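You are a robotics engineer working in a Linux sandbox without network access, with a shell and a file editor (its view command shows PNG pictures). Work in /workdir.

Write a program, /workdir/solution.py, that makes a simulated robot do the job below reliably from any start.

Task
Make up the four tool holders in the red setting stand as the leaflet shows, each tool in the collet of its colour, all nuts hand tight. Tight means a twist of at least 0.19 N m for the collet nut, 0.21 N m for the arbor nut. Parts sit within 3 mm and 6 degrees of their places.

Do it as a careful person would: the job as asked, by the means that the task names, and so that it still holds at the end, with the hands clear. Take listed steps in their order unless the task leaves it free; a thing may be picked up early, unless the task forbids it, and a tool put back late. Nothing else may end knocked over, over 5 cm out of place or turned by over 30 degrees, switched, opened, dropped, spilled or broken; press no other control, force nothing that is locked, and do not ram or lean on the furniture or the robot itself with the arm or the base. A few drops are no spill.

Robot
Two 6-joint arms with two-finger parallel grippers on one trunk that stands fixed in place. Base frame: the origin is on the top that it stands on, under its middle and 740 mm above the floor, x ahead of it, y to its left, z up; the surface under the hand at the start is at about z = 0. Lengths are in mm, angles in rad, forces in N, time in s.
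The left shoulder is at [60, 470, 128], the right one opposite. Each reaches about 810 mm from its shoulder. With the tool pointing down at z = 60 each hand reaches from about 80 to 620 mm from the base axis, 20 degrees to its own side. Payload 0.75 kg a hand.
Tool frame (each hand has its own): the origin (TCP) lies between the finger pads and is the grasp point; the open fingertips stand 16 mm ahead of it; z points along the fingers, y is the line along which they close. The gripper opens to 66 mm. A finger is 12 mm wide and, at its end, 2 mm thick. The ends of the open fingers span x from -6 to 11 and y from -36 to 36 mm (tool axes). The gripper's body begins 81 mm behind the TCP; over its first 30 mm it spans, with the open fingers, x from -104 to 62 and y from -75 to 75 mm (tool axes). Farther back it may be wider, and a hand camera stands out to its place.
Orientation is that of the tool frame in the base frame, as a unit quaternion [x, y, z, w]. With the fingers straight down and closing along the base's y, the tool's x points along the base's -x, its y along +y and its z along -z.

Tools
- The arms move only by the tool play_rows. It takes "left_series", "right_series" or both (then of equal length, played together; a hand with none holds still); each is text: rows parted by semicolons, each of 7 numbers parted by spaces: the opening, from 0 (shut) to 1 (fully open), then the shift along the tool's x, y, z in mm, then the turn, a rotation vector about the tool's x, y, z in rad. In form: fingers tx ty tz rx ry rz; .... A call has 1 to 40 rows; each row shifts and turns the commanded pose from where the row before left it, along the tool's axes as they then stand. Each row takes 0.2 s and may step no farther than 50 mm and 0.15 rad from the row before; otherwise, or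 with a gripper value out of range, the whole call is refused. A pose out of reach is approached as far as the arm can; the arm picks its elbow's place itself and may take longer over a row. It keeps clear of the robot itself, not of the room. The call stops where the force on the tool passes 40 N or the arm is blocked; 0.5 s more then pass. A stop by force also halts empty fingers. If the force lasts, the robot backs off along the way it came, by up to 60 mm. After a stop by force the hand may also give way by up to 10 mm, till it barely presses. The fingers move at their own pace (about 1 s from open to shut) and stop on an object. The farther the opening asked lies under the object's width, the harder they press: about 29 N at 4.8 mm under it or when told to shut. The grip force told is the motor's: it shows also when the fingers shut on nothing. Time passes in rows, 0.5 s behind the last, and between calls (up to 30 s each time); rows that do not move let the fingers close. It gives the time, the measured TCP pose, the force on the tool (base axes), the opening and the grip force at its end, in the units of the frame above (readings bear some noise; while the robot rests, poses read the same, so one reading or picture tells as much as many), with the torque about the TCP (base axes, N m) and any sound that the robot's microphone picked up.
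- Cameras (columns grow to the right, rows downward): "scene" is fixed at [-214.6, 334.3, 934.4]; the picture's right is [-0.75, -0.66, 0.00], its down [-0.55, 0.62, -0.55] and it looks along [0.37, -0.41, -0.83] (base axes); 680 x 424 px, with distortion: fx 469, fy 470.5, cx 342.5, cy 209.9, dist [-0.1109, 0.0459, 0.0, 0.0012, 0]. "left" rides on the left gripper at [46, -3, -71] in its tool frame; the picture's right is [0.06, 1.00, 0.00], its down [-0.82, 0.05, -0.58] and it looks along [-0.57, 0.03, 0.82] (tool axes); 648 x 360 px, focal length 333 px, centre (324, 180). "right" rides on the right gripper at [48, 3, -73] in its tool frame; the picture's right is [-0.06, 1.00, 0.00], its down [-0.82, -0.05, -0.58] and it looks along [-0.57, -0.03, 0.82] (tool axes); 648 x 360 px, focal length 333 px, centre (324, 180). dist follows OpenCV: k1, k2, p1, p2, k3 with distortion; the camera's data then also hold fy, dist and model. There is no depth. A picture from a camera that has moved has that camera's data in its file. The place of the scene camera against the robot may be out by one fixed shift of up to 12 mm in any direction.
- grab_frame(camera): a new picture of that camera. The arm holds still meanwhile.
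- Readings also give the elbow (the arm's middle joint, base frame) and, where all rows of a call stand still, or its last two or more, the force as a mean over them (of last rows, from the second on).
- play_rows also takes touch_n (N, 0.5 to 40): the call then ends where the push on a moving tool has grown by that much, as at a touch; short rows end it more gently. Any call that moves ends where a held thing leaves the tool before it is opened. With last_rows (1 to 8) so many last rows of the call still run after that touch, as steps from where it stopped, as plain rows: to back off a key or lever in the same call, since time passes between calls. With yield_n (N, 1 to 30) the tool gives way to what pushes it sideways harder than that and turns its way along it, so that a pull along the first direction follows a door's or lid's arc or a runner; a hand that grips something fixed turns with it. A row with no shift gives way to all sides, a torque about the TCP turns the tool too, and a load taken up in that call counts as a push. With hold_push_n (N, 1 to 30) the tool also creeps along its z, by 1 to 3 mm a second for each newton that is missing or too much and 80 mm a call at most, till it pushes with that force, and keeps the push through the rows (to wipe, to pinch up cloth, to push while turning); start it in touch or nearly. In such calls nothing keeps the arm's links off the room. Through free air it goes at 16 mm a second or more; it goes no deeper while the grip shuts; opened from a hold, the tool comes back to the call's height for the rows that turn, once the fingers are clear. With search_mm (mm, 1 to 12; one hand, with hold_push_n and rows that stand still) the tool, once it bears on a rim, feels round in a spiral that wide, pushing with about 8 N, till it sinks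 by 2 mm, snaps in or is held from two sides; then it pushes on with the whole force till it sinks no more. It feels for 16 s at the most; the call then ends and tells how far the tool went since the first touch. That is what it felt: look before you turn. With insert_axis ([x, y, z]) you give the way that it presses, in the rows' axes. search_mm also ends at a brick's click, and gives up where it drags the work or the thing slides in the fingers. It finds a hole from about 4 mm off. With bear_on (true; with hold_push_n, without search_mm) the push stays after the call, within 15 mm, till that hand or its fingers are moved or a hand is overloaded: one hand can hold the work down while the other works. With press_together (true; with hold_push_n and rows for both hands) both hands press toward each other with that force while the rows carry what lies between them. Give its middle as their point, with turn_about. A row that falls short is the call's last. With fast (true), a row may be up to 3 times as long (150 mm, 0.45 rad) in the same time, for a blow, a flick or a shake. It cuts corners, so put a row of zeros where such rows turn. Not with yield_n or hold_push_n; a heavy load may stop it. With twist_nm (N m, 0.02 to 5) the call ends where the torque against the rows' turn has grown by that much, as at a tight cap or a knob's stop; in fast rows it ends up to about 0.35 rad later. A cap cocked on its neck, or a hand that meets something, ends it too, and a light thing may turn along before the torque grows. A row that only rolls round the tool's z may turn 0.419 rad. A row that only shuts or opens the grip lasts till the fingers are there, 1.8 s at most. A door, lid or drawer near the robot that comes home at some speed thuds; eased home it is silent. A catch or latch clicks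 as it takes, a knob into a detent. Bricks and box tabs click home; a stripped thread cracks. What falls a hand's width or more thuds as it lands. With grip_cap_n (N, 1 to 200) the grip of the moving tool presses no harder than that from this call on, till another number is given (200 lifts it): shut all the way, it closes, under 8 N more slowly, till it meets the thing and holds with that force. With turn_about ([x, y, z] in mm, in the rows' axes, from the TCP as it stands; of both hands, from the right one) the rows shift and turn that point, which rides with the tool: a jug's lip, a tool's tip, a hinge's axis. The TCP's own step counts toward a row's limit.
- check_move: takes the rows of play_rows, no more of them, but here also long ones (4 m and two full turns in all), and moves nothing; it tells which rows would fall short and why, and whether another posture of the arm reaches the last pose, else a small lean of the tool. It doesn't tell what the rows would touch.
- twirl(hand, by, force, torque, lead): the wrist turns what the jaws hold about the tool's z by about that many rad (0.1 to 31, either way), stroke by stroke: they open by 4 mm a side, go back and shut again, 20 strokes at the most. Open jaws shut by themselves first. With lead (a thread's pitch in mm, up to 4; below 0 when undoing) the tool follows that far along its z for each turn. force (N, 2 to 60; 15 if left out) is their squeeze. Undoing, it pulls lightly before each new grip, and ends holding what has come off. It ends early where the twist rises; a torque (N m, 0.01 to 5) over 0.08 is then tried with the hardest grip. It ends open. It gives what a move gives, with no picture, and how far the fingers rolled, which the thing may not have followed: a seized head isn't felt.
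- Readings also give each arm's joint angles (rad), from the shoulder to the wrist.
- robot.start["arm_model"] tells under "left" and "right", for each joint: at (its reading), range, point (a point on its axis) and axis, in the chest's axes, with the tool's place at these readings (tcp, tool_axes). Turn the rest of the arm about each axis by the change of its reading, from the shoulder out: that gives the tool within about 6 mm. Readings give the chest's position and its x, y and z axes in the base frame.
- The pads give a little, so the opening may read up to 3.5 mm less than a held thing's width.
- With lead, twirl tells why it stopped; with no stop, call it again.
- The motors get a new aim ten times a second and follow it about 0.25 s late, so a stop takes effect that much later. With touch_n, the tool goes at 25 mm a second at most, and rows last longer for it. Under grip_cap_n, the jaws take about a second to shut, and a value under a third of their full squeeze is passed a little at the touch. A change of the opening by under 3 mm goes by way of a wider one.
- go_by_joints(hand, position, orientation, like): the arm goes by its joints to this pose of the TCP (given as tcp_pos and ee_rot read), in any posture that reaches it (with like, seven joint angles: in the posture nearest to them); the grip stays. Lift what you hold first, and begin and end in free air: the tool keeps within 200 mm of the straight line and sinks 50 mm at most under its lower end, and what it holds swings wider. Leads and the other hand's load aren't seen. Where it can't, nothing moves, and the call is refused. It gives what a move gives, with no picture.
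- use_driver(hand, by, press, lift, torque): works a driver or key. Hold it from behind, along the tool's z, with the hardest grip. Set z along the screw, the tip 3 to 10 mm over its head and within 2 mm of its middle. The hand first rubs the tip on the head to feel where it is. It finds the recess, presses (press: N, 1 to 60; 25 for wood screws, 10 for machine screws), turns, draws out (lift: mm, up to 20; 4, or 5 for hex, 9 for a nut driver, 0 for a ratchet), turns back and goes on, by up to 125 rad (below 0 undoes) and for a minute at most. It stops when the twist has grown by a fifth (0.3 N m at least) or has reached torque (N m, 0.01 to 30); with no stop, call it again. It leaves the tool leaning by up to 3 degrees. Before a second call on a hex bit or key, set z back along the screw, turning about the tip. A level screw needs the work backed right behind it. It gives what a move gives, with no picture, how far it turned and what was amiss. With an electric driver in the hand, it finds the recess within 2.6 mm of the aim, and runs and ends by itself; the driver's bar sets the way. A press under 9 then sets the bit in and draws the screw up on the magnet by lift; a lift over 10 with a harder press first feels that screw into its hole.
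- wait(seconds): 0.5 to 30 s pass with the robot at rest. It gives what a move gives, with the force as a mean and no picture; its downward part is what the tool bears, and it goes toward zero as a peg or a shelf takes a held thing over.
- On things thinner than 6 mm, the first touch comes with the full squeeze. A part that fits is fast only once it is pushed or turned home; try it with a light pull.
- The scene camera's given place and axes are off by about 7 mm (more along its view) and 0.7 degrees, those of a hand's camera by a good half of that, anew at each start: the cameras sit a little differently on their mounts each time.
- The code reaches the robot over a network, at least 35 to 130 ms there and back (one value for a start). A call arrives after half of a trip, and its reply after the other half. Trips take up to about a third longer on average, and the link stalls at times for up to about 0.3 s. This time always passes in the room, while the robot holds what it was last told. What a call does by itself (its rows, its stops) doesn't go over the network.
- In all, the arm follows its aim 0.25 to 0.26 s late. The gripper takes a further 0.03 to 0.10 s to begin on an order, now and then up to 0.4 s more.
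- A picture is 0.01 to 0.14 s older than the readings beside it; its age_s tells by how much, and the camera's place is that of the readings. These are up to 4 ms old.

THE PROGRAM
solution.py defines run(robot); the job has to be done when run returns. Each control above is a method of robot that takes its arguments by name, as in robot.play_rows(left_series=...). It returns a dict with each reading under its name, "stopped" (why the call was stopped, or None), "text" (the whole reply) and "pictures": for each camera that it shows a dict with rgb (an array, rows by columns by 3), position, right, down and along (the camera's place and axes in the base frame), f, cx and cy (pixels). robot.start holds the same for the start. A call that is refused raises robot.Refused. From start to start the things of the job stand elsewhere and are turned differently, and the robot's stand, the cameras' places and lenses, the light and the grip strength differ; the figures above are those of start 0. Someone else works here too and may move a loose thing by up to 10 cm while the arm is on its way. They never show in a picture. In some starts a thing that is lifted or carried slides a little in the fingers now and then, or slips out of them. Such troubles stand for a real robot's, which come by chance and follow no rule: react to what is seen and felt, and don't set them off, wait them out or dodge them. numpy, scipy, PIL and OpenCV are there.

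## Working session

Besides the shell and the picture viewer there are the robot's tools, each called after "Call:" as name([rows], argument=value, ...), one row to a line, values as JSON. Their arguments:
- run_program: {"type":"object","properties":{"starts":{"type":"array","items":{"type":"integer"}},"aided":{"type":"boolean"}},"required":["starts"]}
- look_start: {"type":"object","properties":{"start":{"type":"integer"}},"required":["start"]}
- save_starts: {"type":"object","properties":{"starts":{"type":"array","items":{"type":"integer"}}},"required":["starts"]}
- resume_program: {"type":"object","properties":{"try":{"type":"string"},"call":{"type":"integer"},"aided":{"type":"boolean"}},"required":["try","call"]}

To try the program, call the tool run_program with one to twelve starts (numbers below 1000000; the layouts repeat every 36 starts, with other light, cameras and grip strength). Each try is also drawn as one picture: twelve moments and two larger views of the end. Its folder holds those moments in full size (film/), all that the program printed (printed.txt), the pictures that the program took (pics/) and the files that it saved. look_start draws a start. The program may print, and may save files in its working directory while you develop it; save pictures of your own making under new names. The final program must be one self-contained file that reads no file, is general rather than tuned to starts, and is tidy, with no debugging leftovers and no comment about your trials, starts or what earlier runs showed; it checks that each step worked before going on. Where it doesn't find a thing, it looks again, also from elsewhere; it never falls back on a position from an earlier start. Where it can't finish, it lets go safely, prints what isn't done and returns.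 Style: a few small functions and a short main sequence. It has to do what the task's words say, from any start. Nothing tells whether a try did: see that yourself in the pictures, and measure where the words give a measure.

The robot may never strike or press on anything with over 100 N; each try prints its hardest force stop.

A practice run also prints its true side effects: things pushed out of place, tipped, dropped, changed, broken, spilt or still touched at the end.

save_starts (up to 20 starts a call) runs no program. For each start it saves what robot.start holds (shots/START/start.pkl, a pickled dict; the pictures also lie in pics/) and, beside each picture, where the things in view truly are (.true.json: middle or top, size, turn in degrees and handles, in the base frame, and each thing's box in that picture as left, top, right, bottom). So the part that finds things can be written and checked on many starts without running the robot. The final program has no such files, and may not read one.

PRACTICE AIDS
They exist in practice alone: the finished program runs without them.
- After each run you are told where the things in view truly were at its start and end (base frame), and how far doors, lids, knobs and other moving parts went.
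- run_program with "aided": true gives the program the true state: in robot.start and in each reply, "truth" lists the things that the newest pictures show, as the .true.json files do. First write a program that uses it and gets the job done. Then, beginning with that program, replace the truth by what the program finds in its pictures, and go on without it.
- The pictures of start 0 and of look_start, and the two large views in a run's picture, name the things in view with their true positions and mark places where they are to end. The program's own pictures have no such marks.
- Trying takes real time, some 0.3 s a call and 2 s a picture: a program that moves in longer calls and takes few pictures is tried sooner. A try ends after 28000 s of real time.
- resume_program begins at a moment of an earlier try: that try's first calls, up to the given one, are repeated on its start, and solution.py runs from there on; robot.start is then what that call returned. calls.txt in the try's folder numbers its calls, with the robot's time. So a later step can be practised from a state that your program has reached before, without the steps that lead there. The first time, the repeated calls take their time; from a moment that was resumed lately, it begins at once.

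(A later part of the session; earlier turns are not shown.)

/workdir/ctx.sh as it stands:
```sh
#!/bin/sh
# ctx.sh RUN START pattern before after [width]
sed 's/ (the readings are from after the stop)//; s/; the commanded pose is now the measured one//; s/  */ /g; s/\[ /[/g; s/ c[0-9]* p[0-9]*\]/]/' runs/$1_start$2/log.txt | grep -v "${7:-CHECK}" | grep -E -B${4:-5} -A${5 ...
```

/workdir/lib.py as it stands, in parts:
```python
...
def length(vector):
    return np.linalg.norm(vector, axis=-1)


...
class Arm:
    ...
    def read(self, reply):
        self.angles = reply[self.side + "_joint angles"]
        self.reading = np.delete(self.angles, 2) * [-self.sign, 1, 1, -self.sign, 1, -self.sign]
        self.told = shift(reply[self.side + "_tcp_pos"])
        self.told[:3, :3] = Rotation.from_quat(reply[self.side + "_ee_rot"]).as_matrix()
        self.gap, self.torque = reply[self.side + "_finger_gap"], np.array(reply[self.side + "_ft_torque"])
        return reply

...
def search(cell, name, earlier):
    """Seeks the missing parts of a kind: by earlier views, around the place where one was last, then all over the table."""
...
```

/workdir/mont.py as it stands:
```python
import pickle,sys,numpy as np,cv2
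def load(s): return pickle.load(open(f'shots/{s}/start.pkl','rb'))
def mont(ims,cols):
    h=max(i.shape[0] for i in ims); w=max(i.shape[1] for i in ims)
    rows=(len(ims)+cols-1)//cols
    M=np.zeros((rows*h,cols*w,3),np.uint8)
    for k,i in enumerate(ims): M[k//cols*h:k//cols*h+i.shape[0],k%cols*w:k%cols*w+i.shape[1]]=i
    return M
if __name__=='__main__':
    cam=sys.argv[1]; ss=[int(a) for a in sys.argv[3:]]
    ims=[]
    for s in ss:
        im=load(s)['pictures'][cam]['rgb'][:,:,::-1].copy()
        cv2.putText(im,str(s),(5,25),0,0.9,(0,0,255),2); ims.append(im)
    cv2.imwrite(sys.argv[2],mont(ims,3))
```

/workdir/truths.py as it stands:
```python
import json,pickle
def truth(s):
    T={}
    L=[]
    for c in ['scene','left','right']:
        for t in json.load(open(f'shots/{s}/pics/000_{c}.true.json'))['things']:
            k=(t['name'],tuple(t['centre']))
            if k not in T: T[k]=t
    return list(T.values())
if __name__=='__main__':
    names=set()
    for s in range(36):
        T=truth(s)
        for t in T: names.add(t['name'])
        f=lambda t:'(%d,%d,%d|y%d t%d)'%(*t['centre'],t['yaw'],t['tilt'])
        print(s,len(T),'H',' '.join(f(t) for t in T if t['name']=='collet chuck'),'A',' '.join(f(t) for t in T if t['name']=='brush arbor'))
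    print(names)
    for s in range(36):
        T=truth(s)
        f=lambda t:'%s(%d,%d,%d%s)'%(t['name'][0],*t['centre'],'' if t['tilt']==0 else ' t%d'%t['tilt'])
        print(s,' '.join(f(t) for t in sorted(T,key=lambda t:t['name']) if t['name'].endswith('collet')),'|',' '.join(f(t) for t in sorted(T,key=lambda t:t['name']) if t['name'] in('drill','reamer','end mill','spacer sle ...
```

Call:
run_program(starts=[40,43,44,45,46,47,48,61,64,67], aided=true)

```text
start 40: the program ran to its end; ended at 1754 s after 1795 calls; force stops 1, the hardest at 41 N; side effects: none; picture: runs/030_start40/film.png
truly, at the start (base frame, mm): collet chuck middle [259.0, 296.0, 22.0], turned -13.0 degrees; yellow collet middle [182.0, 103.0, 17.0], turned -64.0 degrees; drill middle [422.0, -308.0, 56.0], turned -89.0 degrees; collet chuck middle [439.0, 484.0, 22.0], turned -177.0 degrees; blue collet middle [462.0, 116.0, 17.0], turned 176.0 degrees; reamer middle [419.0, -164.0, 58.0], turned -89.0 degrees; collet chuck middle [174.0, 207.0, 22.0], turned -16.0 degrees; green collet middle [303.0, -473.0, 17.0], turned -47.0 degrees; end mill middle [421.0, -236.0, 50.0], turned -89.0 degrees; brush arbor middle [240.0, 390.0, 22.0], turned 79.0 degrees; spacer sleeve middle [216.0, -140.0, 32.0], turned -89.0 degrees; deburring brush middle [217.0, -210.0, 31.0], turned -89.0 degrees; brush washer middle [219.0, -283.0, 29.0], turned -89.0 degrees; collet nut middle [299.0, -167.0, 35.0], turned -89.0 degrees; collet nut middle [301.0, -238.0, 35.0], turned -89.0 degrees; collet nut middle [316.0, -304.0, 35.0], turned -45.0 degrees
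truly, at the end (base frame, mm): collet chuck middle [295.0, 208.0, 77.0], turned -91.0 degrees; yellow collet middle [295.0, 208.0, 135.0], turned -1.0 degrees; drill middle [295.0, 208.0, 166.0], turned -14.0 degrees; collet chuck middle [295.0, 122.0, 77.0], turned 89.0 degrees; blue collet middle [294.0, 122.0, 135.0], turned 179.0 degrees; reamer middle [295.0, 122.0, 168.0], turned 59.0 degrees; collet chuck middle [295.0, 38.0, 77.0], turned -91.0 degrees; green collet middle [295.0, 37.0, 135.0], turned 24.0 degrees; end mill middle [295.0, 37.0, 160.0], turned -53.0 degrees; brush arbor middle [295.0, -48.0, 91.0], turned -91.0 degrees; spacer sleeve middle [295.0, -48.0, 126.0], turned -114.0 degrees; deburring brush middle [295.0, -48.0, 141.0], turned -90.0 degrees; brush washer middle [295.0, -48.0, 152.0], turned -82.0 degrees; collet nut middle [295.0, 208.0, 142.0], turned 96.0 degrees; collet nut middle [295.0, 122.0, 142.0], turned 63.0 degrees; collet nut middle [295.0, 38.0, 142.0], turned -175.0 degrees
Starting over: the left hand was stopped
Starting over: the drill has slipped out
Starting over: the drill has slipped out
Starting over: the left hand was stopped
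All four holders are made up.

start 43: the program ran to its end; ended at 1727 s after 1778 calls; force stops 0; side effects: ts collet0 on the floor; picture: runs/030_start43/film.png
truly, at the start (base frame, mm): collet chuck middle [308.0, 296.0, 23.0], turned -140.0 degrees; yellow collet middle [520.0, -260.0, 17.0], turned 64.0 degrees; drill middle [403.0, -317.0, 56.0], turned -90.0 degrees; collet chuck middle [126.0, 189.0, 22.0], turned 23.0 degrees; blue collet middle [246.0, -483.0, 17.0], turned 79.0 degrees; reamer middle [403.0, -173.0, 58.0], turned -90.0 degrees; collet chuck middle [295.0, 441.0, 58.0], turned -153.0 degrees; green collet middle [133.0, -176.0, 17.0], turned 73.0 degrees; end mill middle [403.0, -245.0, 50.0], turned -90.0 degrees; brush arbor middle [331.0, 163.0, 22.0], turned -10.0 degrees; spacer sleeve middle [200.0, -145.0, 32.0], turned -90.0 degrees; deburring brush middle [200.0, -215.0, 31.0], turned -90.0 degrees; brush washer middle [200.0, -288.0, 29.0], turned -90.0 degrees; collet nut middle [283.0, -173.0, 35.0], turned -90.0 degrees; collet nut middle [283.0, -245.0, 35.0], turned -90.0 degrees; collet nut middle [254.0, -305.0, 35.0], turned -177.0 degrees
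truly, at the end (base frame, mm): collet chuck middle [245.0, 208.0, 77.0], turned 89.0 degrees; drill middle [403.0, -316.0, 56.0], turned -90.0 degrees; collet chuck middle [245.0, 122.0, 77.0], turned -91.0 degrees; blue collet middle [246.0, -483.0, 17.0], turned 79.0 degrees; reamer middle [403.0, -172.0, 58.0], turned -90.0 degrees; collet chuck middle [245.0, 38.0, 77.0], turned 90.0 degrees; green collet middle [133.0, -176.0, 17.0], turned 73.0 degrees; end mill middle [403.0, -244.0, 50.0], turned -90.0 degrees; brush arbor middle [245.0, -47.0, 91.0], turned -91.0 degrees; spacer sleeve middle [201.0, -143.0, 32.0], turned -90.0 degrees; deburring brush middle [200.0, -213.0, 31.0], turned -90.0 degrees; brush washer middle [200.0, -286.0, 29.0], turned -90.0 degrees; collet nut middle [283.0, -171.0, 35.0], turned -90.0 degrees; collet nut middle [283.0, -243.0, 35.0], turned -90.0 degrees; collet nut middle [254.0, -303.0, 35.0], turned -177.0 degrees; arbor nut middle [199.0, -345.0, 31.0], turned -90.0 degrees
Starting over: the right arm was stopped on its way
Starting over: the yellow collet cannot be given as it is held
Putting down: there is no place for the yellow collet
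Starting over: the left arm was stopped on its way
Starting over: the yellow collet is not to be found
Starting over: the yellow collet is not to be found
Starting over: the yellow collet is not to be found
Starting over: the yellow collet is not to be found
Starting over: the yellow collet is not to be found
Starting over: the yellow collet is not to be found
Starting over: the yellow collet is not to be found
Starting over: the yellow collet is not to be found
Starting over: the yellow collet is not to be found
Starting over: the yellow collet is not to be found
Starting over: the yellow collet is not to be found
Starting over: the yellow collet is not to be found
Starting over: the yellow collet is not to be found
Starting over: the yellow collet is not to be found
Starting over: the yellow collet is not to be found
Starting over: the yellow collet is not to be found
Starting over: the yellow collet is not to be found
Starting over: the yellow collet is not to be found
Starting over: the yellow collet is not to be found
Starting over: the yellow collet is not to be found
Starting over: the yellow collet is not to be found
Starting over: the yellow collet is not to be found
Starting over: the yellow collet is not to be found
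Starting over: the yellow collet is not to be found
Starting over: the yellow collet is not to be found
Starting over: the yellow collet is not to be found
Starting over: the yellow collet is not to be found
Starting over: the yellow collet is not to be found
Starting over: the yellow collet is not to be found
Starting over: the yellow collet is not to be found
Starting over: the yellow collet is not to be found
Starting over: the yellow collet is not to be found
Starting over: the yellow collet is not to be found
Starting over: the yellow collet is not to be found
Starting over: the yellow collet is not to be found
Starting over: the yellow collet is not to be found
Starting over: the yellow collet is not to be found
Not done: yellow collet at T4, blue collet at T5, green collet at T6, drill at T4, reamer at T5, end mill at T6, collet nut at T4, collet nut at T5, collet nut at T6, spacer at T7, brush at T7, washer at T7, arbor nut at T7

start 44: the program ran to its end; ended at 1571 s after 1597 calls; force stops 0; side effects: none; picture: runs/030_start44/film.png
truly, at the start (base frame, mm): collet chuck middle [420.0, 26.0, 22.0], turned -172.0 degrees; yellow collet middle [529.0, -499.0, 17.0], turned 9.0 degrees; drill middle [443.0, -453.0, 56.0], turned -86.0 degrees; collet chuck middle [223.0, 13.0, 24.0], turned 8.0 degrees; blue collet middle [455.0, -562.0, 17.0], turned -23.0 degrees; reamer middle [434.0, -309.0, 58.0], turned -86.0 degrees; collet chuck middle [372.0, -58.0, 22.0], turned 28.0 degrees; green collet middle [179.0, -74.0, 17.0], turned -4.0 degrees; end mill middle [439.0, -381.0, 50.0], turned -86.0 degrees; brush arbor middle [233.0, 379.0, 22.0], turned -95.0 degrees; spacer sleeve middle [229.0, -295.0, 32.0], turned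 -86.0 degrees; deburring brush middle [234.0, -365.0, 31.0], turned -86.0 degrees; brush washer middle [239.0, -438.0, 29.0], turned -86.0 degrees; collet nut middle [314.0, -317.0, 35.0], turned -86.0 degrees; collet nut middle [342.0, -378.0, 35.0], turned 29.0 degrees; collet nut middle [332.0, -485.0, 35.0], turned 10.0 degrees
truly, at the end (base frame, mm): collet chuck middle [295.0, 57.0, 77.0], turned 89.0 degrees; yellow collet middle [295.0, 57.0, 135.0], turned 63.0 degrees; drill middle [295.0, 57.0, 166.0], turned -23.0 degrees; collet chuck middle [295.0, -112.0, 77.0], turned -91.0 degrees; blue collet middle [295.0, -27.0, 135.0], turned 40.0 degrees; reamer middle [295.0, -27.0, 168.0], turned -48.0 degrees; collet chuck middle [295.0, -27.0, 77.0], turned 89.0 degrees; green collet middle [295.0, -113.0, 135.0], turned -57.0 degrees; end mill middle [295.0, -112.0, 160.0], turned -52.0 degrees; brush arbor middle [295.0, -198.0, 91.0], turned -91.0 degrees; deburring brush middle [295.0, -198.0, 141.0], turned -73.0 degrees; brush washer middle [295.0, -198.0, 152.0], turned -91.0 degrees; collet nut middle [295.0, -27.0, 142.0], turned 88.0 degrees; collet nut middle [295.0, 57.0, 142.0], turned -109.0 degrees; collet nut middle [295.0, -112.0, 142.0], turned -92.0 degrees; arbor nut middle [295.0, -198.0, 164.0], turned 127.0 degrees
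Starting over: the collet nut was not where it had been
All four holders are made up.

start 45: the program ran to its end; ended at 1559 s after 1508 calls; force stops 0; side effects: none; picture: runs/030_start45/film.png
truly, at the start (base frame, mm): collet chuck middle [384.0, 229.0, 22.0], turned -100.0 degrees; yellow collet middle [422.0, 55.0, 17.0], turned 177.0 degrees; drill middle [413.0, -292.0, 56.0], turned -87.0 degrees; collet chuck middle [445.0, 205.0, 23.0], turned -66.0 degrees; blue collet middle [496.0, -177.0, 17.0], turned -154.0 degrees; reamer middle [406.0, -148.0, 58.0], turned -87.0 degrees; collet chuck middle [271.0, 404.0, 22.0], turned -111.0 degrees; green collet middle [379.0, 153.0, 18.0], turned 16.0 degrees; end mill middle [410.0, -220.0, 50.0], turned -87.0 degrees; brush arbor middle [504.0, 511.0, 22.0], turned 76.0 degrees; spacer sleeve middle [202.0, -130.0, 32.0], turned -87.0 degrees; deburring brush middle [206.0, -200.0, 31.0], turned -87.0 degrees; brush washer middle [209.0, -273.0, 29.0], turned -87.0 degrees; collet nut middle [287.0, -154.0, 35.0], turned -87.0 degrees; collet nut middle [290.0, -226.0, 35.0], turned -87.0 degrees; collet nut middle [341.0, -304.0, 35.0], turned -134.0 degrees
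truly, at the end (base frame, mm): collet chuck middle [295.0, 258.0, 77.0], turned -91.0 degrees; yellow collet middle [294.0, 257.0, 135.0], turned 179.0 degrees; drill middle [295.0, 258.0, 166.0], turned -31.0 degrees; collet chuck middle [295.0, 173.0, 77.0], turned -91.0 degrees; blue collet middle [295.0, 173.0, 135.0], turned 120.0 degrees; reamer middle [296.0, 173.0, 168.0], turned 169.0 degrees; collet chuck middle [295.0, 87.0, 77.0], turned 89.0 degrees; green collet middle [295.0, 87.0, 135.0], turned -27.0 degrees; end mill middle [295.0, 87.0, 160.0], turned -64.0 degrees; brush arbor middle [295.0, 2.0, 91.0], turned -91.0 degrees; spacer sleeve middle [295.0, 2.0, 126.0], turned -104.0 degrees; deburring brush middle [295.0, 2.0, 141.0], turned -83.0 degrees; brush washer middle [295.0, 2.0, 152.0], turned -71.0 degrees; collet nut middle [295.0, 87.0, 142.0], turned 113.0 degrees; collet nut middle [295.0, 173.0, 142.0], turned 128.0 degrees; collet nut middle [295.0, 258.0, 142.0], turned 103.0 degrees
Starting over: the left arm was stopped on its way
All four holders are made up.

start 46: the program ran to its end; ended at 1549 s after 1484 calls; force stops 0; side effects: none; picture: runs/030_start46/film.png
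truly, at the start (base frame, mm): collet chuck middle [410.0, 52.0, 22.0], turned -110.0 degrees; yellow collet middle [607.0, -352.0, 17.0], turned -169.0 degrees; drill middle [413.0, -370.0, 56.0], turned -69.0 degrees; collet chuck middle [418.0, 218.0, 22.0], turned -111.0 degrees; blue collet middle [125.0, -26.0, 17.0], turned 29.0 degrees; reamer middle [361.0, -236.0, 58.0], turned -69.0 degrees; collet chuck middle [167.0, 5.0, 22.0], turned 117.0 degrees; green collet middle [444.0, -36.0, 17.0], turned 148.0 degrees; end mill middle [387.0, -303.0, 50.0], turned -69.0 degrees; brush arbor middle [179.0, 221.0, 22.0], turned 89.0 degrees; spacer sleeve middle [162.0, -285.0, 32.0], turned -69.0 degrees; deburring brush middle [187.0, -350.0, 31.0], turned -69.0 degrees; brush washer middle [202.0, -415.0, 29.0], turned -125.0 degrees; collet nut middle [317.0, -276.0, 35.0], turned -9.0 degrees; collet nut middle [275.0, -347.0, 35.0], turned -69.0 degrees; collet nut middle [302.0, -414.0, 35.0], turned -69.0 degrees
truly, at the end (base frame, mm): collet chuck middle [295.0, -13.0, 77.0], turned 89.0 degrees; yellow collet middle [295.0, 158.0, 135.0], turned 148.0 degrees; drill middle [295.0, 157.0, 166.0], turned 180.0 degrees; collet chuck middle [295.0, 72.0, 77.0], turned -91.0 degrees; blue collet middle [295.0, 72.0, 135.0], turned 17.0 degrees; reamer middle [295.0, 72.0, 168.0], turned -41.0 degrees; collet chuck middle [295.0, 158.0, 77.0], turned -91.0 degrees; end mill middle [295.0, -13.0, 160.0], turned -37.0 degrees; brush arbor middle [295.0, -98.0, 91.0], turned 89.0 degrees; spacer sleeve middle [295.0, -98.0, 126.0], turned -76.0 degrees; deburring brush middle [295.0, -98.0, 141.0], turned -55.0 degrees; brush washer middle [295.0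, -98.0, 152.0], turned -89.0 degrees; collet nut middle [295.0, 158.0, 142.0], turned -165.0 degrees; collet nut middle [295.0, 72.0, 142.0], turned 128.0 degrees; collet nut middle [295.0, -13.0, 142.0], turned 137.0 degrees; arbor nut middle [295.0, -98.0, 164.0], turned 137.0 degrees
Starting over: the left arm was stopped on its way
Starting over: the collet nut was not where it had been
All four holders are made up.

start 47: the program ran to its end; ended at 3471 s after 3150 calls; force stops 0; side effects: none; picture: runs/030_start47/film.png
truly, at the start (base frame, mm): collet chuck middle [207.0, -72.0, 22.0], turned 21.0 degrees; yellow collet middle [172.0, -164.0, 17.0], turned 155.0 degrees; drill middle [453.0, -467.0, 56.0], turned -90.0 degrees; collet chuck middle [398.0, 32.0, 22.0], turned -15.0 degrees; blue collet middle [416.0, -564.0, 17.0], turned 36.0 degrees; reamer middle [453.0, -323.0, 58.0], turned -90.0 degrees; collet chuck middle [241.0, 360.0, 22.0], turned -5.0 degrees; green collet middle [391.0, -150.0, 17.0], turned 174.0 degrees; end mill middle [453.0, -395.0, 50.0], turned -90.0 degrees; brush arbor middle [507.0, 321.0, 23.0], turned -133.0 degrees; spacer sleeve middle [250.0, -295.0, 32.0], turned -90.0 degrees; deburring brush middle [250.0, -365.0, 31.0], turned -90.0 degrees; brush washer middle [250.0, -438.0, 29.0], turned -90.0 degrees; collet nut middle [333.0, -323.0, 35.0], turned -90.0 degrees; collet nut middle [346.0, -403.0, 35.0], turned 100.0 degrees; collet nut middle [330.0, -487.0, 35.0], turned 106.0 degrees
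truly, at the end (base frame, mm): collet chuck middle [295.0, -113.0, 77.0], turned 90.0 degrees; yellow collet middle [294.0, 57.0, 135.0], turned 149.0 degrees; drill middle [294.0, 56.0, 166.0], turned -31.0 degrees; collet chuck middle [295.0, 57.0, 77.0], turned -91.0 degrees; reamer middle [295.0, -27.0, 168.0], turned -53.0 degrees; collet chuck middle [295.0, -27.0, 77.0], turned 89.0 degrees; green collet middle [295.0, -113.0, 135.0], turned -156.0 degrees; end mill middle [295.0, -113.0, 160.0], turned -44.0 degrees; brush arbor middle [295.0, -198.0, 91.0], turned -91.0 degrees; spacer sleeve middle [250.0, -295.0, 32.0], turned -90.0 degrees; deburring brush middle [250.0, -365.0, 31.0], turned -90.0 degrees; brush washer middle [250.0, -438.0, 29.0], turned -90.0 degrees; collet nut middle [295.0, -27.0, 142.0], turned 88.0 degrees; collet nut middle [288.0, 123.0, 30.0], turned 24.0 degrees; collet nut middle [295.0, 57.0, 142.0], turned 43.0 degrees; arbor nut middle [250.0, -497.0, 31.0], turned -90.0 degrees
Starting over: the left arm was stopped on its way
Starting over: the left hand was stopped
Starting over: the left arm was stopped on its way
Starting over: the left arm was stopped on its way
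Starting over: there is no way to take the collet nut
Starting over: there is no way to take the collet nut
Starting over: there is no way to take the collet nut
Starting over: there is no way to take the collet nut
Starting over: there is no way to take the collet nut
Starting over: there is no way to take the collet nut
Starting over: there is no way to take the collet nut
Starting over: the collet nut is not to be found
Starting over: the collet nut is not to be found
Starting over: the collet nut is not to be found
Starting over: the collet nut is not to be found
Starting over: the collet nut is not to be found
Starting over: the collet nut is not to be found
Starting over: the collet nut is not to be found
Starting over: the collet nut is not to be found
Starting over: the collet nut is not to be found
Starting over: the collet nut is not to be found
Starting over: the collet nut is not to be found
Starting over: the collet nut is not to be found
Starting over: the collet nut is not to be found
Starting over: the collet nut is not to be found
Starting over: the collet nut is not to be found
Starting over: the collet nut is not to be found
Starting over: the collet nut is not to be found
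Starting over: the collet nut is not to be found
Starting over: the collet nut is not to be found
Starting over: the collet nut is not to be found
Starting over: the collet nut is not to be found
Starting over: the collet nut is not to be found
Starting over: the collet nut is not to be found
Starting over: the collet nut is not to be found
Starting over: the collet nut is not to be found
Starting over: the collet nut is not to be found
Starting over: the collet nut is not to be found
Starting over: the collet nut is not to be found
Starting over: the collet nut is not to be found
Starting over: the collet nut is not to be found
Starting over: the collet nut is not to be found
Starting over: the collet nut is not to be found
Starting over: the collet nut is not to be found
Not done: collet nut at T6, spacer at T7, brush at T7, washer at T7, arbor nut at T7

start 48: the program ran to its end; ended at 1443 s after 1465 calls; force stops 0; side effects: none; picture: runs/030_start48/film.png
truly, at the start (base frame, mm): collet chuck middle [126.0, 89.0, 22.0], turned 76.0 degrees; yellow collet middle [380.0, -363.0, 17.0], turned -126.0 degrees; drill middle [417.0, -603.0, 56.0], turned -93.0 degrees; blue collet middle [438.0, -254.0, 17.0], turned -161.0 degrees; reamer middle [424.0, -459.0, 58.0], turned -93.0 degrees; collet chuck middle [376.0, 24.0, 23.0], turned -166.0 degrees; green collet middle [578.0, -572.0, 17.0], turned -149.0 degrees; end mill middle [420.0, -531.0, 50.0], turned -93.0 degrees; brush arbor middle [452.0, 195.0, 22.0], turned 77.0 degrees; spacer sleeve middle [222.0, -421.0, 32.0], turned -93.0 degrees; deburring brush middle [219.0, -491.0, 31.0], turned -93.0 degrees; brush washer middle [215.0, -564.0, 29.0], turned -93.0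 degrees; collet nut middle [304.0, -453.0, 35.0], turned -93.0 degrees; collet nut middle [300.0, -525.0, 35.0], turned -93.0 degrees; collet nut middle [335.0, -595.0, 35.0], turned 21.0 degrees; arbor nut middle [213.0, -623.0, 31.0], turned -93.0 degrees
truly, at the end (base frame, mm): collet chuck middle [295.0, -42.0, 77.0], turned 89.0 degrees; yellow collet middle [295.0, -42.0, 135.0], turned -86.0 degrees; drill middle [295.0, -42.0, 166.0], turned -14.0 degrees; collet chuck middle [295.0, -213.0, 77.0], turned 89.0 degrees; blue collet middle [295.0, -129.0, 135.0], turned 119.0 degrees; reamer middle [295.0, -129.0, 168.0], turned -40.0 degrees; collet chuck middle [295.0, -128.0, 77.0], turned -91.0 degrees; green collet middle [295.0, -214.0, 135.0], turned -92.0 degrees; end mill middle [295.0, -214.0, 160.0], turned -40.0 degrees; brush arbor middle [295.0, -298.0, 91.0], turned -91.0 degrees; spacer sleeve middle [295.0, -298.0, 126.0], turned -79.0 degrees; deburring brush middle [295.0, -298.0, 141.0], turned -94.0 degrees; brush washer middle [295.0, -298.0, 152.0], turned 17.0 degrees; collet nut middle [295.0, -128.0, 142.0], turned 49.0 degrees; collet nut middle [295.0, -213.0, 142.0], turned 49.0 degrees; collet nut middle [295.0, -42.0, 142.0], turned -93.0 degrees
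All four holders are made up.

start 61: the program ran to its end; ended at 1924 s after 1764 calls; force stops 1, the hardest at 42 N; side effects: none; picture: runs/030_start61/film.png
truly, at the start (base frame, mm): collet chuck middle [447.0, 191.0, 22.0], turned 94.0 degrees; yellow collet middle [310.0, -179.0, 11.0], turned 172.0 degrees; blue collet middle [522.0, -216.0, 17.0], turned 109.0 degrees; reamer middle [443.0, -251.0, 58.0], turned -84.0 degrees; collet chuck middle [365.0, 57.0, 22.0], turned 67.0 degrees; green collet middle [143.0, 7.0, 17.0], turned -75.0 degrees; brush arbor middle [202.0, 81.0, 23.0], turned -17.0 degrees; spacer sleeve middle [342.0, -336.0, 32.0], turned 95.0 degrees; deburring brush middle [245.0, -312.0, 31.0], turned -84.0 degrees; brush washer middle [252.0, -385.0, 29.0], turned -84.0 degrees; collet nut middle [323.0, -262.0, 35.0], turned -84.0 degrees; collet nut middle [403.0, -422.0, 35.0], turned 87.0 degrees; collet nut middle [325.0, -429.0, 35.0], turned -137.0 degrees; arbor nut middle [258.0, -444.0, 31.0], turned -84.0 degrees; holder carrier middle [320.0, 345.0, 40.0], turned -90.0 degrees; collet board middle [342.0, -333.0, 12.0], turned -84.0 degrees
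truly, at the end (base frame, mm): collet chuck middle [295.0, -12.0, 77.0], turned -91.0 degrees; yellow collet middle [296.0, 158.0, 135.0], turned -122.0 degrees; drill middle [296.0, 158.0, 166.0], turned -73.0 degrees; collet chuck middle [295.0, 158.0, 77.0], turned 89.0 degrees; blue collet middle [295.0, 72.0, 135.0], turned 58.0 degrees; reamer middle [295.0, 72.0, 168.0], turned -43.0 degrees; collet chuck middle [295.0, 73.0, 77.0], turned -91.0 degrees; end mill middle [295.0, -13.0, 160.0], turned -49.0 degrees; brush arbor middle [295.0, -98.0, 91.0], turned -91.0 degrees; spacer sleeve middle [295.0, -98.0, 126.0], turned 132.0 degrees; deburring brush middle [295.0, -98.0, 141.0], turned -71.0 degrees; brush washer middle [295.0, -98.0, 152.0], turned -72.0 degrees; collet nut middle [295.0, 73.0, 142.0], turned -154.0 degrees; collet nut middle [295.0, 158.0, 142.0], turned 45.0 degrees; collet nut middle [295.0, -12.0, 142.0], turned 74.0 degrees; arbor nut middle [295.0, -98.0, 164.0], turned 112.0 degrees
Starting over: the drill does not go in
Putting down: the right hand was stopped
All four holders are made up.

start 64: the program ran to its end; ended at 1675 s after 1644 calls; force stops 0; side effects: none; picture: runs/030_start64/film.png
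truly, at the start (base frame, mm): collet chuck middle [162.0, 57.0, 22.0], turned -96.0 degrees; yellow collet middle [131.0, -125.0, 17.0], turned 175.0 degrees; drill middle [449.0, -490.0, 56.0], turned -89.0 degrees; collet chuck middle [337.0, 75.0, 20.0], turned -155.0 degrees; blue collet middle [77.0, -151.0, 17.0], turned -159.0 degrees; reamer middle [447.0, -346.0, 58.0], turned -89.0 degrees; collet chuck middle [175.0, 227.0, 22.0], turned 106.0 degrees; green collet middle [217.0, -557.0, 11.0], turned 37.0 degrees; end mill middle [448.0, -418.0, 50.0], turned -89.0 degrees; brush arbor middle [376.0, 184.0, 22.0], turned -99.0 degrees; spacer sleeve middle [244.0, -321.0, 32.0], turned -89.0 degrees; deburring brush middle [245.0, -391.0, 31.0], turned -89.0 degrees; brush washer middle [246.0, -464.0, 29.0], turned -89.0 degrees; collet nut middle [327.0, -348.0, 35.0], turned -89.0 degrees; collet nut middle [328.0, -420.0, 35.0], turned -89.0 degrees; collet nut middle [343.0, -505.0, 35.0], turned -65.0 degrees
truly, at the end (base frame, mm): collet chuck middle [245.0, 58.0, 77.0], turned -91.0 degrees; yellow collet middle [245.0, 58.0, 135.0], turned 176.0 degrees; drill middle [246.0, 58.0, 166.0], turned -6.0 degrees; collet chuck middle [245.0, -113.0, 77.0], turned -91.0 degrees; blue collet middle [245.0, -28.0, 135.0], turned -167.0 degrees; reamer middle [245.0, -28.0, 168.0], turned -38.0 degrees; collet chuck middle [245.0, -28.0, 77.0], turned -91.0 degrees; green collet middle [245.0, -113.0, 135.0], turned -128.0 degrees; end mill middle [245.0, -113.0, 160.0], turned -33.0 degrees; brush arbor middle [245.0, -198.0, 91.0], turned 89.0 degrees; deburring brush middle [245.0, -198.0, 141.0], turned -55.0 degrees; brush washer middle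 [245.0, -198.0, 152.0], turned 4.0 degrees; collet nut middle [245.0, -113.0, 142.0], turned 84.0 degrees; collet nut middle [245.0, -28.0, 142.0], turned 133.0 degrees; collet nut middle [245.0, 58.0, 142.0], turned -101.0 degrees; arbor nut middle [245.0, -198.0, 164.0], turned -39.0 degrees
Starting over: the right hand was stopped
Starting over: the arbor nut was not where it had been
All four holders are made up.

start 67: the program ran to its end; ended at 1472 s after 1514 calls; force stops 0; side effects: none; picture: runs/030_start67/film.png
truly, at the start (base frame, mm): collet chuck middle [370.0, 443.0, 22.0], turned -158.0 degrees; yellow collet middle [536.0, -159.0, 17.0], turned -43.0 degrees; drill middle [453.0, -417.0, 56.0], turned -90.0 degrees; collet chuck middle [382.0, 345.0, 22.0], turned 5.0 degrees; blue collet middle [500.0, -489.0, 17.0], turned -50.0 degrees; reamer middle [453.0, -273.0, 58.0], turned -90.0 degrees; collet chuck middle [193.0, 157.0, 22.0], turned 70.0 degrees; green collet middle [93.0, -356.0, 17.0], turned 48.0 degrees; brush arbor middle [445.0, 124.0, 22.0], turned -97.0 degrees; spacer sleeve middle [250.0, -245.0, 32.0], turned -90.0 degrees; deburring brush middle [266.0, -308.0, 31.0], turned -78.0 degrees; brush washer middle [312.0, -423.0, 29.0], turned -119.0 degrees; collet nut middle [333.0, -273.0, 35.0], turned -90.0 degrees; collet nut middle [333.0, -345.0, 35.0], turned -90.0 degrees; collet nut middle [395.0, -397.0, 35.0], turned -163.0 degrees; arbor nut middle [250.0, -447.0, 31.0], turned -90.0 degrees
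truly, at the end (base frame, mm): collet chuck middle [295.0, 107.0, 77.0], turned 89.0 degrees; yellow collet middle [295.0, 108.0, 135.0], turned -84.0 degrees; drill middle [295.0, 107.0, 166.0], turned 111.0 degrees; collet chuck middle [295.0, -62.0, 77.0], turned -91.0 degrees; reamer middle [295.0, 22.0, 168.0], turned -53.0 degrees; collet chuck middle [295.0, 22.0, 77.0], turned -91.0 degrees; green collet middle [295.0, -62.0, 135.0], turned 98.0 degrees; end mill middle [295.0, -62.0, 160.0], turned -53.0 degrees; brush arbor middle [295.0, -148.0, 91.0], turned 89.0 degrees; spacer sleeve middle [295.0, -147.0, 126.0], turned 35.0 degrees; deburring brush middle [295.0, -147.0, 141.0], turned -66.0 degrees; brush washer middle [295.0, -147.0, 152.0], turned -78.0 degrees; collet nut middle [295.0, 107.0, 142.0], turned 103.0 degrees; collet nut middle [295.0, 22.0, 142.0], turned 82.0 degrees; collet nut middle [295.0, -62.0, 142.0], turned 15.0 degrees; arbor nut middle [295.0, -148.0, 164.0], turned 117.0 degrees
All four holders are made up.
```

```bash
cd /workdir && python summ.py 030 | cut -c1-220; ./ctx.sh 030 43 "PLAN yellow" 3 45 230 | head -60
```

```text
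030_start40 done 17 1753.6 c1795 p180  cpu 175 rss 389   {'SEARCH': 5, 'the left hand was stopped': 2, 'the drill has slipped out': 2, 'left the tool': 2, 'felt in': 2, 'not in': 1} tw [0.55, 0.52, 0.56, 0.49]
030_start43 done 4 1727.4 c1778 p317  cpu 255 rss 405   {'SEARCH': 8, 'left the tool': 2, 'the right arm was stopped on its way': 1, 'the yellow collet cannot be given as it is held': 1, 'in recover there is no place for
030_start44 done 17 1570.6 c1597 p163  cpu 162 rss 395   {'SEARCH': 1, 'the collet nut was not where it had been': 1, 'felt in': 1} tw [0.54, 0.49, 0.46, 0.47]
030_start45 done 17 1559.3 c1508 p147  cpu 136 rss 406   {'the left arm was stopped on its way': 1} tw [0.63, 0.63, 0.46, 0.47]
030_start46 done 17 1549.2 c1484 p152  cpu 155 rss 410   {'left the tool': 1, 'the left arm was stopped on its way': 1, 'SEARCH': 2, 'the collet nut was not where it had been': 1, 'felt in': 1} tw [0.52, 0.53, 0.58, 0.47
030_start47 done 12 3471.3 c3150 p544  cpu 583 rss 402   {'the left arm was stopped on its way': 3, 'left the tool': 3, 'the left hand was stopped': 1, 'SEARCH': 16, 'there is no way to take the collet nut': 7, 'the coll
030_start48 done 17 1443.3 c1465 p157  cpu 193 rss 423   {'SEARCH': 2} tw [0.7, 0.46, 0.58, 0.49]
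030_start61 done 17 1923.7 c1764 p175  cpu 188 rss 405 BAD ['TRUE arbor nut [260.0, -444.0, 87.0] yaw -84.0 tilt 0'] {'SEARCH': 3, 'felt in': 5, 'not in': 3, 'the drill does not go in': 1, 'in recover the right hand was 
030_start64 done 17 1674.5 c1644 p170  cpu 185 rss 398   {'SEARCH': 2, 'the right hand was stopped': 1, 'the arbor nut was not where it had been': 1} tw [0.52, 0.6, 0.52, 0.48]
030_start67 done 17 1471.7 c1514 p154  cpu 153 rss 395 BAD ['TRUE arbor nut [252.0, -446.0, 88.0] yaw -90.0 tilt 0'] {'SEARCH': 1} tw [0.5, 0.46, 0.48, 0.5]
[595.4] DONE chuck 0
[603.1] look yellow collet pic [86] match 0.52 [-0.09 1.71 0.22] at [523.16 -257.38 0.28] [-0. 0. 1.]
[603.1] TRUE yellow collet [520.0, -260.0, 17.0] yaw 64.0 tilt 0 [0.0, 34.0]
[603.1] PLAN yellow collet cost 4.8 take 1.9 from [523.14 -257.37 17.18] to [247.27 207.98 125. ] [0. 0. 1.]
[608.4] look yellow collet pic [87] match 0.56 [-0.69 -0.44 0.26] at [522.48 -257.83 0.54] [-0. 0. 1.]
[608.4] look yellow collet pic [86, 87] match 0.60 [-0.26 -0.51 1.07] at [522.95 -257.89 1.35] [-0. 0. 1.]
[609.8] settle 1 [0.88 0.9 -2.71]
[611.1] settle 1 [-0.3 1.26 -1.03]
[612.3] gripped yellow collet right h 31 tilt -48 gap 20.8
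[614.3] load yellow collet pic 88 share 0.53 gap 20.8 [0.02 -0.67 0.02 0.99 0.15 -1.81]
[614.3] believed [524.76 -258.05 76.68] tilt 0.8
[614.3] TRUE yellow collet [522.0, -259.0, 75.0] yaw 62.0 tilt 0 [58.0, 92.0]
[617.0] CALL play_rows [] stopped stopped in row 10 (right hand): the held thing left the tool | heard: thud F[-3.6, -1.4, -3.6] T[0.02, 0.06, 0.02] gap 0.2
[617.0] TROUBLE the right arm was stopped on its way
[621.8] SEARCH yellow collet
[680.0] follow up yellow collet 0.26 [204.46 -140.44 52. ]
[782.9] SEARCH yellow collet
[799.2] follow up yellow collet 0.12 [215.4 -155.7 52.05]
[924.3] SEARCH yellow collet
[936.2] follow up yellow collet 0.25 [437.74 -467.67 5.85]
[942.4] found yellow collet 0.45 [435.88 -464.86 18.25] [0. -0. -1.]
[949.3] look yellow collet pic [175] match 0.17 [0.02 0.24 0.08] at [435.89 -464.58 35.23] [0. -0. -1.]
[952.5] look yellow collet pic [176] match 0.24 [-0.68 -1.53 0.17] at [435.17 -466.37 35.32] [0. -0. -1.]
[952.5] TRUE yellow collet [432.0, -466.0, 17.0] yaw 144.0 tilt 180 [0.0, 34.0]
[952.5] PLAN yellow collet cost 40.9 take 9.8 from [435.19 -466.39 18.42] to [120. -16.9 12.5] [0. 1. 0.]
[960.4] look yellow collet pic [177] match 0.00 [-0.06 0.43 -0.04] at [435.11 -465.94 35.27] [0. -0. -1.]
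[963.4] look yellow collet pic [178] match 0.33 [1.62 1.07 0.26] at [436.81 -465.28 35.57] [0. -0. -1.]
[963.4] TRUE yellow collet [432.0, -466.0, 17.0] yaw 144.0 tilt 180 [0.0, 34.0]
[966.2] look yellow collet pic [178] match 0.34 [-0.07 -0.01 0.22] at [436.76 -465.28 35.79] [-0. -0. -1.]
[967.2] settle 1 [-0.11 1.35 -1.01]
[970.2] settle 3 [-1.15 -0.57 -1.05]
[971.3] gripped yellow collet right h 16 tilt 145 gap 24.6
[973.1] load yellow collet pic 179 share 0.58 gap 24.6 [0.01 -3.48 -0. -0.1 -0.05 1.67]
[973.1] believed [437.96 -466.34 74.27] tilt 176.2
[973.1] TRUE yellow collet [434.0, -467.0, 74.0] yaw 144.0 tilt 180 [57.0, 91.0]
[979.3] load yellow collet pic 180 share 0.52 gap 24.6 [-0. 6.83 -0.01 0.32 -0.03 1.5 ]
[979.3] believed [119.36 -1.01 58.7 ] tilt 91.8
[979.3] TRUE yellow collet [116.0, -3.0, 62.0] yaw 176.0 tilt 87 [43.0, 80.0]
[980.5] load yellow collet pic 181 share 0.53 gap 23.9 [-0. 7.95 0. 0.32 0.02 1.58]
[980.5] believed [120.43 0.56 57.31] tilt 98.2
[980.5] TRUE yellow collet [117.0, -2.0, 62.0] yaw 175.0 tilt 86 [43.0, 81.0]
[980.5] TROUBLE the yellow collet cannot be given as it is held
[983.3] TROUBLE in recover there is no place for the yellow collet
[1002.6] SEARCH yellow collet
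[1016.8] follow up yellow collet 0.46 [157.76 -33.21 12.28]
[1028.6] found yellow collet 0.55 [155.87 -44.55 10.87] [0.08 0.99 0.07]
[1038.2] look yellow collet pic [186] match 0.62 [0.23 -0.31 0.38] at [155.14 -61.55 8.73] [0.06 0.99 0.15]
[1038.2] TRUE yellow collet [154.0, -44.0, 12.0] yaw -9.0 tilt 81 [-8.0, 32.0]
[1038.2] PLAN yellow collet cost 19.2 take 12.4 from [156.1 -44.86 11.25] to [247.27 207.98 125. ] [0. 0. 1.]
[1044.6] look yellow collet pic [187] match 0.54 [0.34 0.84 0.11] at [155.72 -60.69 8.68] [0.04 0.99 0.16]
[1044.6] look yellow collet pic [186, 187] match 0.58 [0.25 0.97 0.11] at [155.61 -60.56 8.68] [0.04 0.99 0.16]
[1045.8] settle 1 [-0.48 -0.45 -0.93]
[1047.2] settle 1 [-0.61 -0.22 0.51]
[1048.3] gripped yellow collet left h 26 tilt -75 gap 24.4
[1050.1] load yellow collet pic 188 share 0.60 gap 24.4 [-0.05 -0.31 -0.31 0.12 -0.19 0.8 ]
[1050.1] believed [155.86 -45.17 63.85] tilt 81.1
[1050.1] TRUE yellow collet [153.0, -45.0, 64.0] yaw -9.0 tilt 81 [44.0, 84.0]
[1054.5] CALL play_rows [] stopped stopped in row 18 (left hand): the held thing left the tool | heard: thud, thud, thud, thud F[-0.1, -0.4, -1.7] T[0.03, -0.02, 0.01] gap 0.1
[1054.5] TROUBLE the left arm was stopped on its way
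[1055.4] SOUND heard: thud, thud, thud, thud F[-0.4, 1.1, -2.2] T[-0.07, 0.02, 0.05] gap 0.1
```

```bash
cd /workdir && cat > t88.py <<'E'
from off import *
import sys
for d in sorted(sum((glob.glob('runs/%s_start*'%r) for r in sys.argv[1:]),[])):
    L=open(d+'/log.txt').read().split('\n'); H=open(d+'/held.txt').read().split('\n')
    for i,l in enumerate(L):
        if 'left the tool' in l:
            c=re.search(r' c(\d+) ',l)[1]; h=[k for k,x in enumerate(H) if ' c%s]'%c in x]
            if not h: continue
            g=[x for x in L[:i] if 'gripped' in x][-1]; name=re.search(r'gripped (.*) (left|right)',g)[1]
            pos=lambda x:np.array(re.search(r'[a-z] \[([^\]]*)\]',x)[1].split(),float)
            p0,p1=pos(H[h[0]-1]),pos(H[h[0]]); f=[x for x in L[i:] if '] found '+name in x][:1]
            e=np.array(re.search(r'\d \[([^\]]*)\]',f[0])[1].split(),float) if f else None
            print(d[6:8]+'_'+d[14:],l[1:7],name[:13],g.split(' h ')[1],'row',re.search(r'row (\d+)',l)[1],'from',p0.round(),'at',p1.round(),'->',e if e is None else e.round(),'d %.0f'%length((e-p1)[:2]) if f else '')
E
python t88.py 025 026 027 028 029 030 | sed 's/\. / /g;s/\.\]/]/g;s/  */ /g'
```

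```text
26_19 705.7 chuck 10 tilt -60 gap 44.9 row 17 from [408 391 77] at [325 213 172] -> [234 203 21] d 91
27_24 276.3 arbor 32 tilt 0 gap 35.7 row 1 from [ 300 -197 168] at [ 299 -197 171] -> [ 299 -200 99] d 3
27_24 1544.4 brush 19 tilt 0 gap 54.9 row 2 from [ 256 -364 91] at [ 257 -365 91] -> [ 255 -366 31] d 3
27_25 431.3 chuck 10 tilt 135 gap 45.4 row 25 from [164 340 79] at [116 309 137] -> [ 15 344 20] d 107
27_26 412.0 chuck 10 tilt -40 gap 45.2 row 15 from [131 134 82] at [171 50 180] -> [258 109 20] d 105
27_28 434.8 chuck 10 tilt 90 gap 45.4 row 6 from [240 -30 95] at [156 56 85] -> [150 57 20] d 7
27_28 541.9 chuck 44 tilt 0 gap 31.2 row 8 from [238 60 174] at [241 53 147] -> [239 56 84] d 3
28_21 594.5 arbor 10 tilt -40 gap 45.1 row 21 from [134 4 83] at [194 4 196] -> [ 25 -100 23] d 199
28_21 1143.6 end mill 62 tilt 105 gap 10.8 row 8 from [360 -38 65] at [ 408 -146 180] -> [348 -51 13] d 113
28_21 1264.2 collet nut 20 tilt 0 gap 41.1 row 1 from [ 359 -214 93] at [ 360 -212 99] -> [ 360 -206 34] d 5
28_25 929.9 drill 74 tilt -48 gap 5.0 row 1 from [ 451 -393 112] at [ 451 -393 112] -> [ 427 -387 27] d 25
28_28 651.6 blue collet 31 tilt 0 gap 24.0 row 2 from [ 70 -151 73] at [ 70 -150 73] -> [ 58 -139 11] d 17
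28_30 335.5 chuck 10 tilt -70 gap 44.8 row 14 from [209 144 79] at [257 76 298] -> [71 88 21] d 186
28_30 670.5 yellow collet 31 tilt 12 gap 24.5 row 1 from [ 184 -233 72] at [ 185 -230 77] -> [ 195 -232 13] d 10
28_34 585.3 blue collet 26 tilt -45 gap 23.8 row 29 from [ 65 -349 73] at [ 146 -168 436] -> [ 160 -271 11] d 103
28_34 836.0 collet nut 20 tilt 0 gap 42.0 row 8 from [ 331 -136 90] at [ 312 -163 302] -> [ 340 -137 34] d 39
29_31 426.9 chuck 10 tilt -70 gap 45.0 row 9 from [191 156 79] at [204 116 140] -> [204 48 23] d 68
29_31 664.6 blue collet 31 tilt 12 gap 24.3 row 2 from [ 498 -486 74] at [ 497 -486 74] -> [ 497 -483 17] d 3
29_31 1062.7 drill 62 tilt 90 gap 6.2 row 3 from [293 109 195] at [293 111 187] -> [292 110 165] d 1
29_31 1508.4 collet nut 20 tilt 0 gap 41.7 row 6 from [291 24 148] at [ 332 -342 93] -> [ 332 -343 36] d 1
29_31 1542.5 collet nut 20 tilt 0 gap 42.4 row 6 from [ 331 -343 93] at [ 333 -343 92] -> [ 331 -343 36] d 1
29_31 1700.6 spacer 19 tilt 0 gap 28.0 row 6 from [292 -60 149] at [ 247 -242 91] -> [ 246 -244 32] d 2
29_37 636.0 green collet 31 tilt 0 gap 24.1 row 10 from [ 398 -561 75] at [ 416 -567 357] -> [ 456 -579 11] d 41
29_37 683.9 green collet 26 tilt 90 gap 23.5 row 7 from [ 456 -578 66] at [ 464 -580 253] -> [ 405 -568 12] d 59
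29_38 1408.7 washer 18 tilt 0 gap 33.9 row 6 from [301 -49 141] at [ 256 -286 82] -> [ 252 -288 28] d 4
29_39 434.6 chuck 10 tilt -40 gap 44.4 row 6 from [300 5 106] at [317 597 86] -> [318 592 21] d 5
29_39 1054.2 collet nut 20 tilt 0 gap 41.7 row 35 from [168 -2 67] at [234 292 394] -> [213 362 11] d 73
29_42 1589.0 collet nut 20 tilt 0 gap 41.9 row 13 from [117 96 67] at [114 146 461] -> [ 107 -232 20] d 378
29_42 1638.2 collet nut 20 tilt 0 gap 42.0 row 9 from [ 312 -271 90] at [ 328 -162 331] -> [ 328 -241 36] d 79
30_40 728.2 drill 74 tilt -60 gap 4.8 row 2 from [ 423 -308 111] at [ 424 -308 111] -> [ 434 -314 69] d 12
30_40 1328.3 collet nut 20 tilt 0 gap 41.0 row 6 from [169 0 10] at [170 -3 69] -> [171 -2 10] d 1
30_43 617.0 yellow collet 31 tilt -48 gap 20.8 row 10 from [ 524 -258 75] at [ 384 -289 337] -> [ 436 -465 18] d 183
30_43 1054.5 yellow collet 26 tilt -75 gap 24.4 row 18 from [156 -45 65] at [223 126 284] -> None 
30_46 235.1 arbor 10 tilt -60 gap 44.0 row 23 from [184 223 78] at [255 129 145] -> [218 203 23] d 83
30_47 836.3 collet nut 20 tilt 0 gap 42.2 row 6 from [169 0 10] at [169 -2 68] -> [171 -0 11] d 3
30_47 886.5 collet nut 20 tilt 0 gap 40.9 row 13 from [172 0 63] at [205 24 206] -> [186 10 11] d 23
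30_47 951.7 collet nut 20 tilt 0 gap 42.0 row 36 from [188 12 67] at [163 240 400] -> [291 124 28] d 173
```

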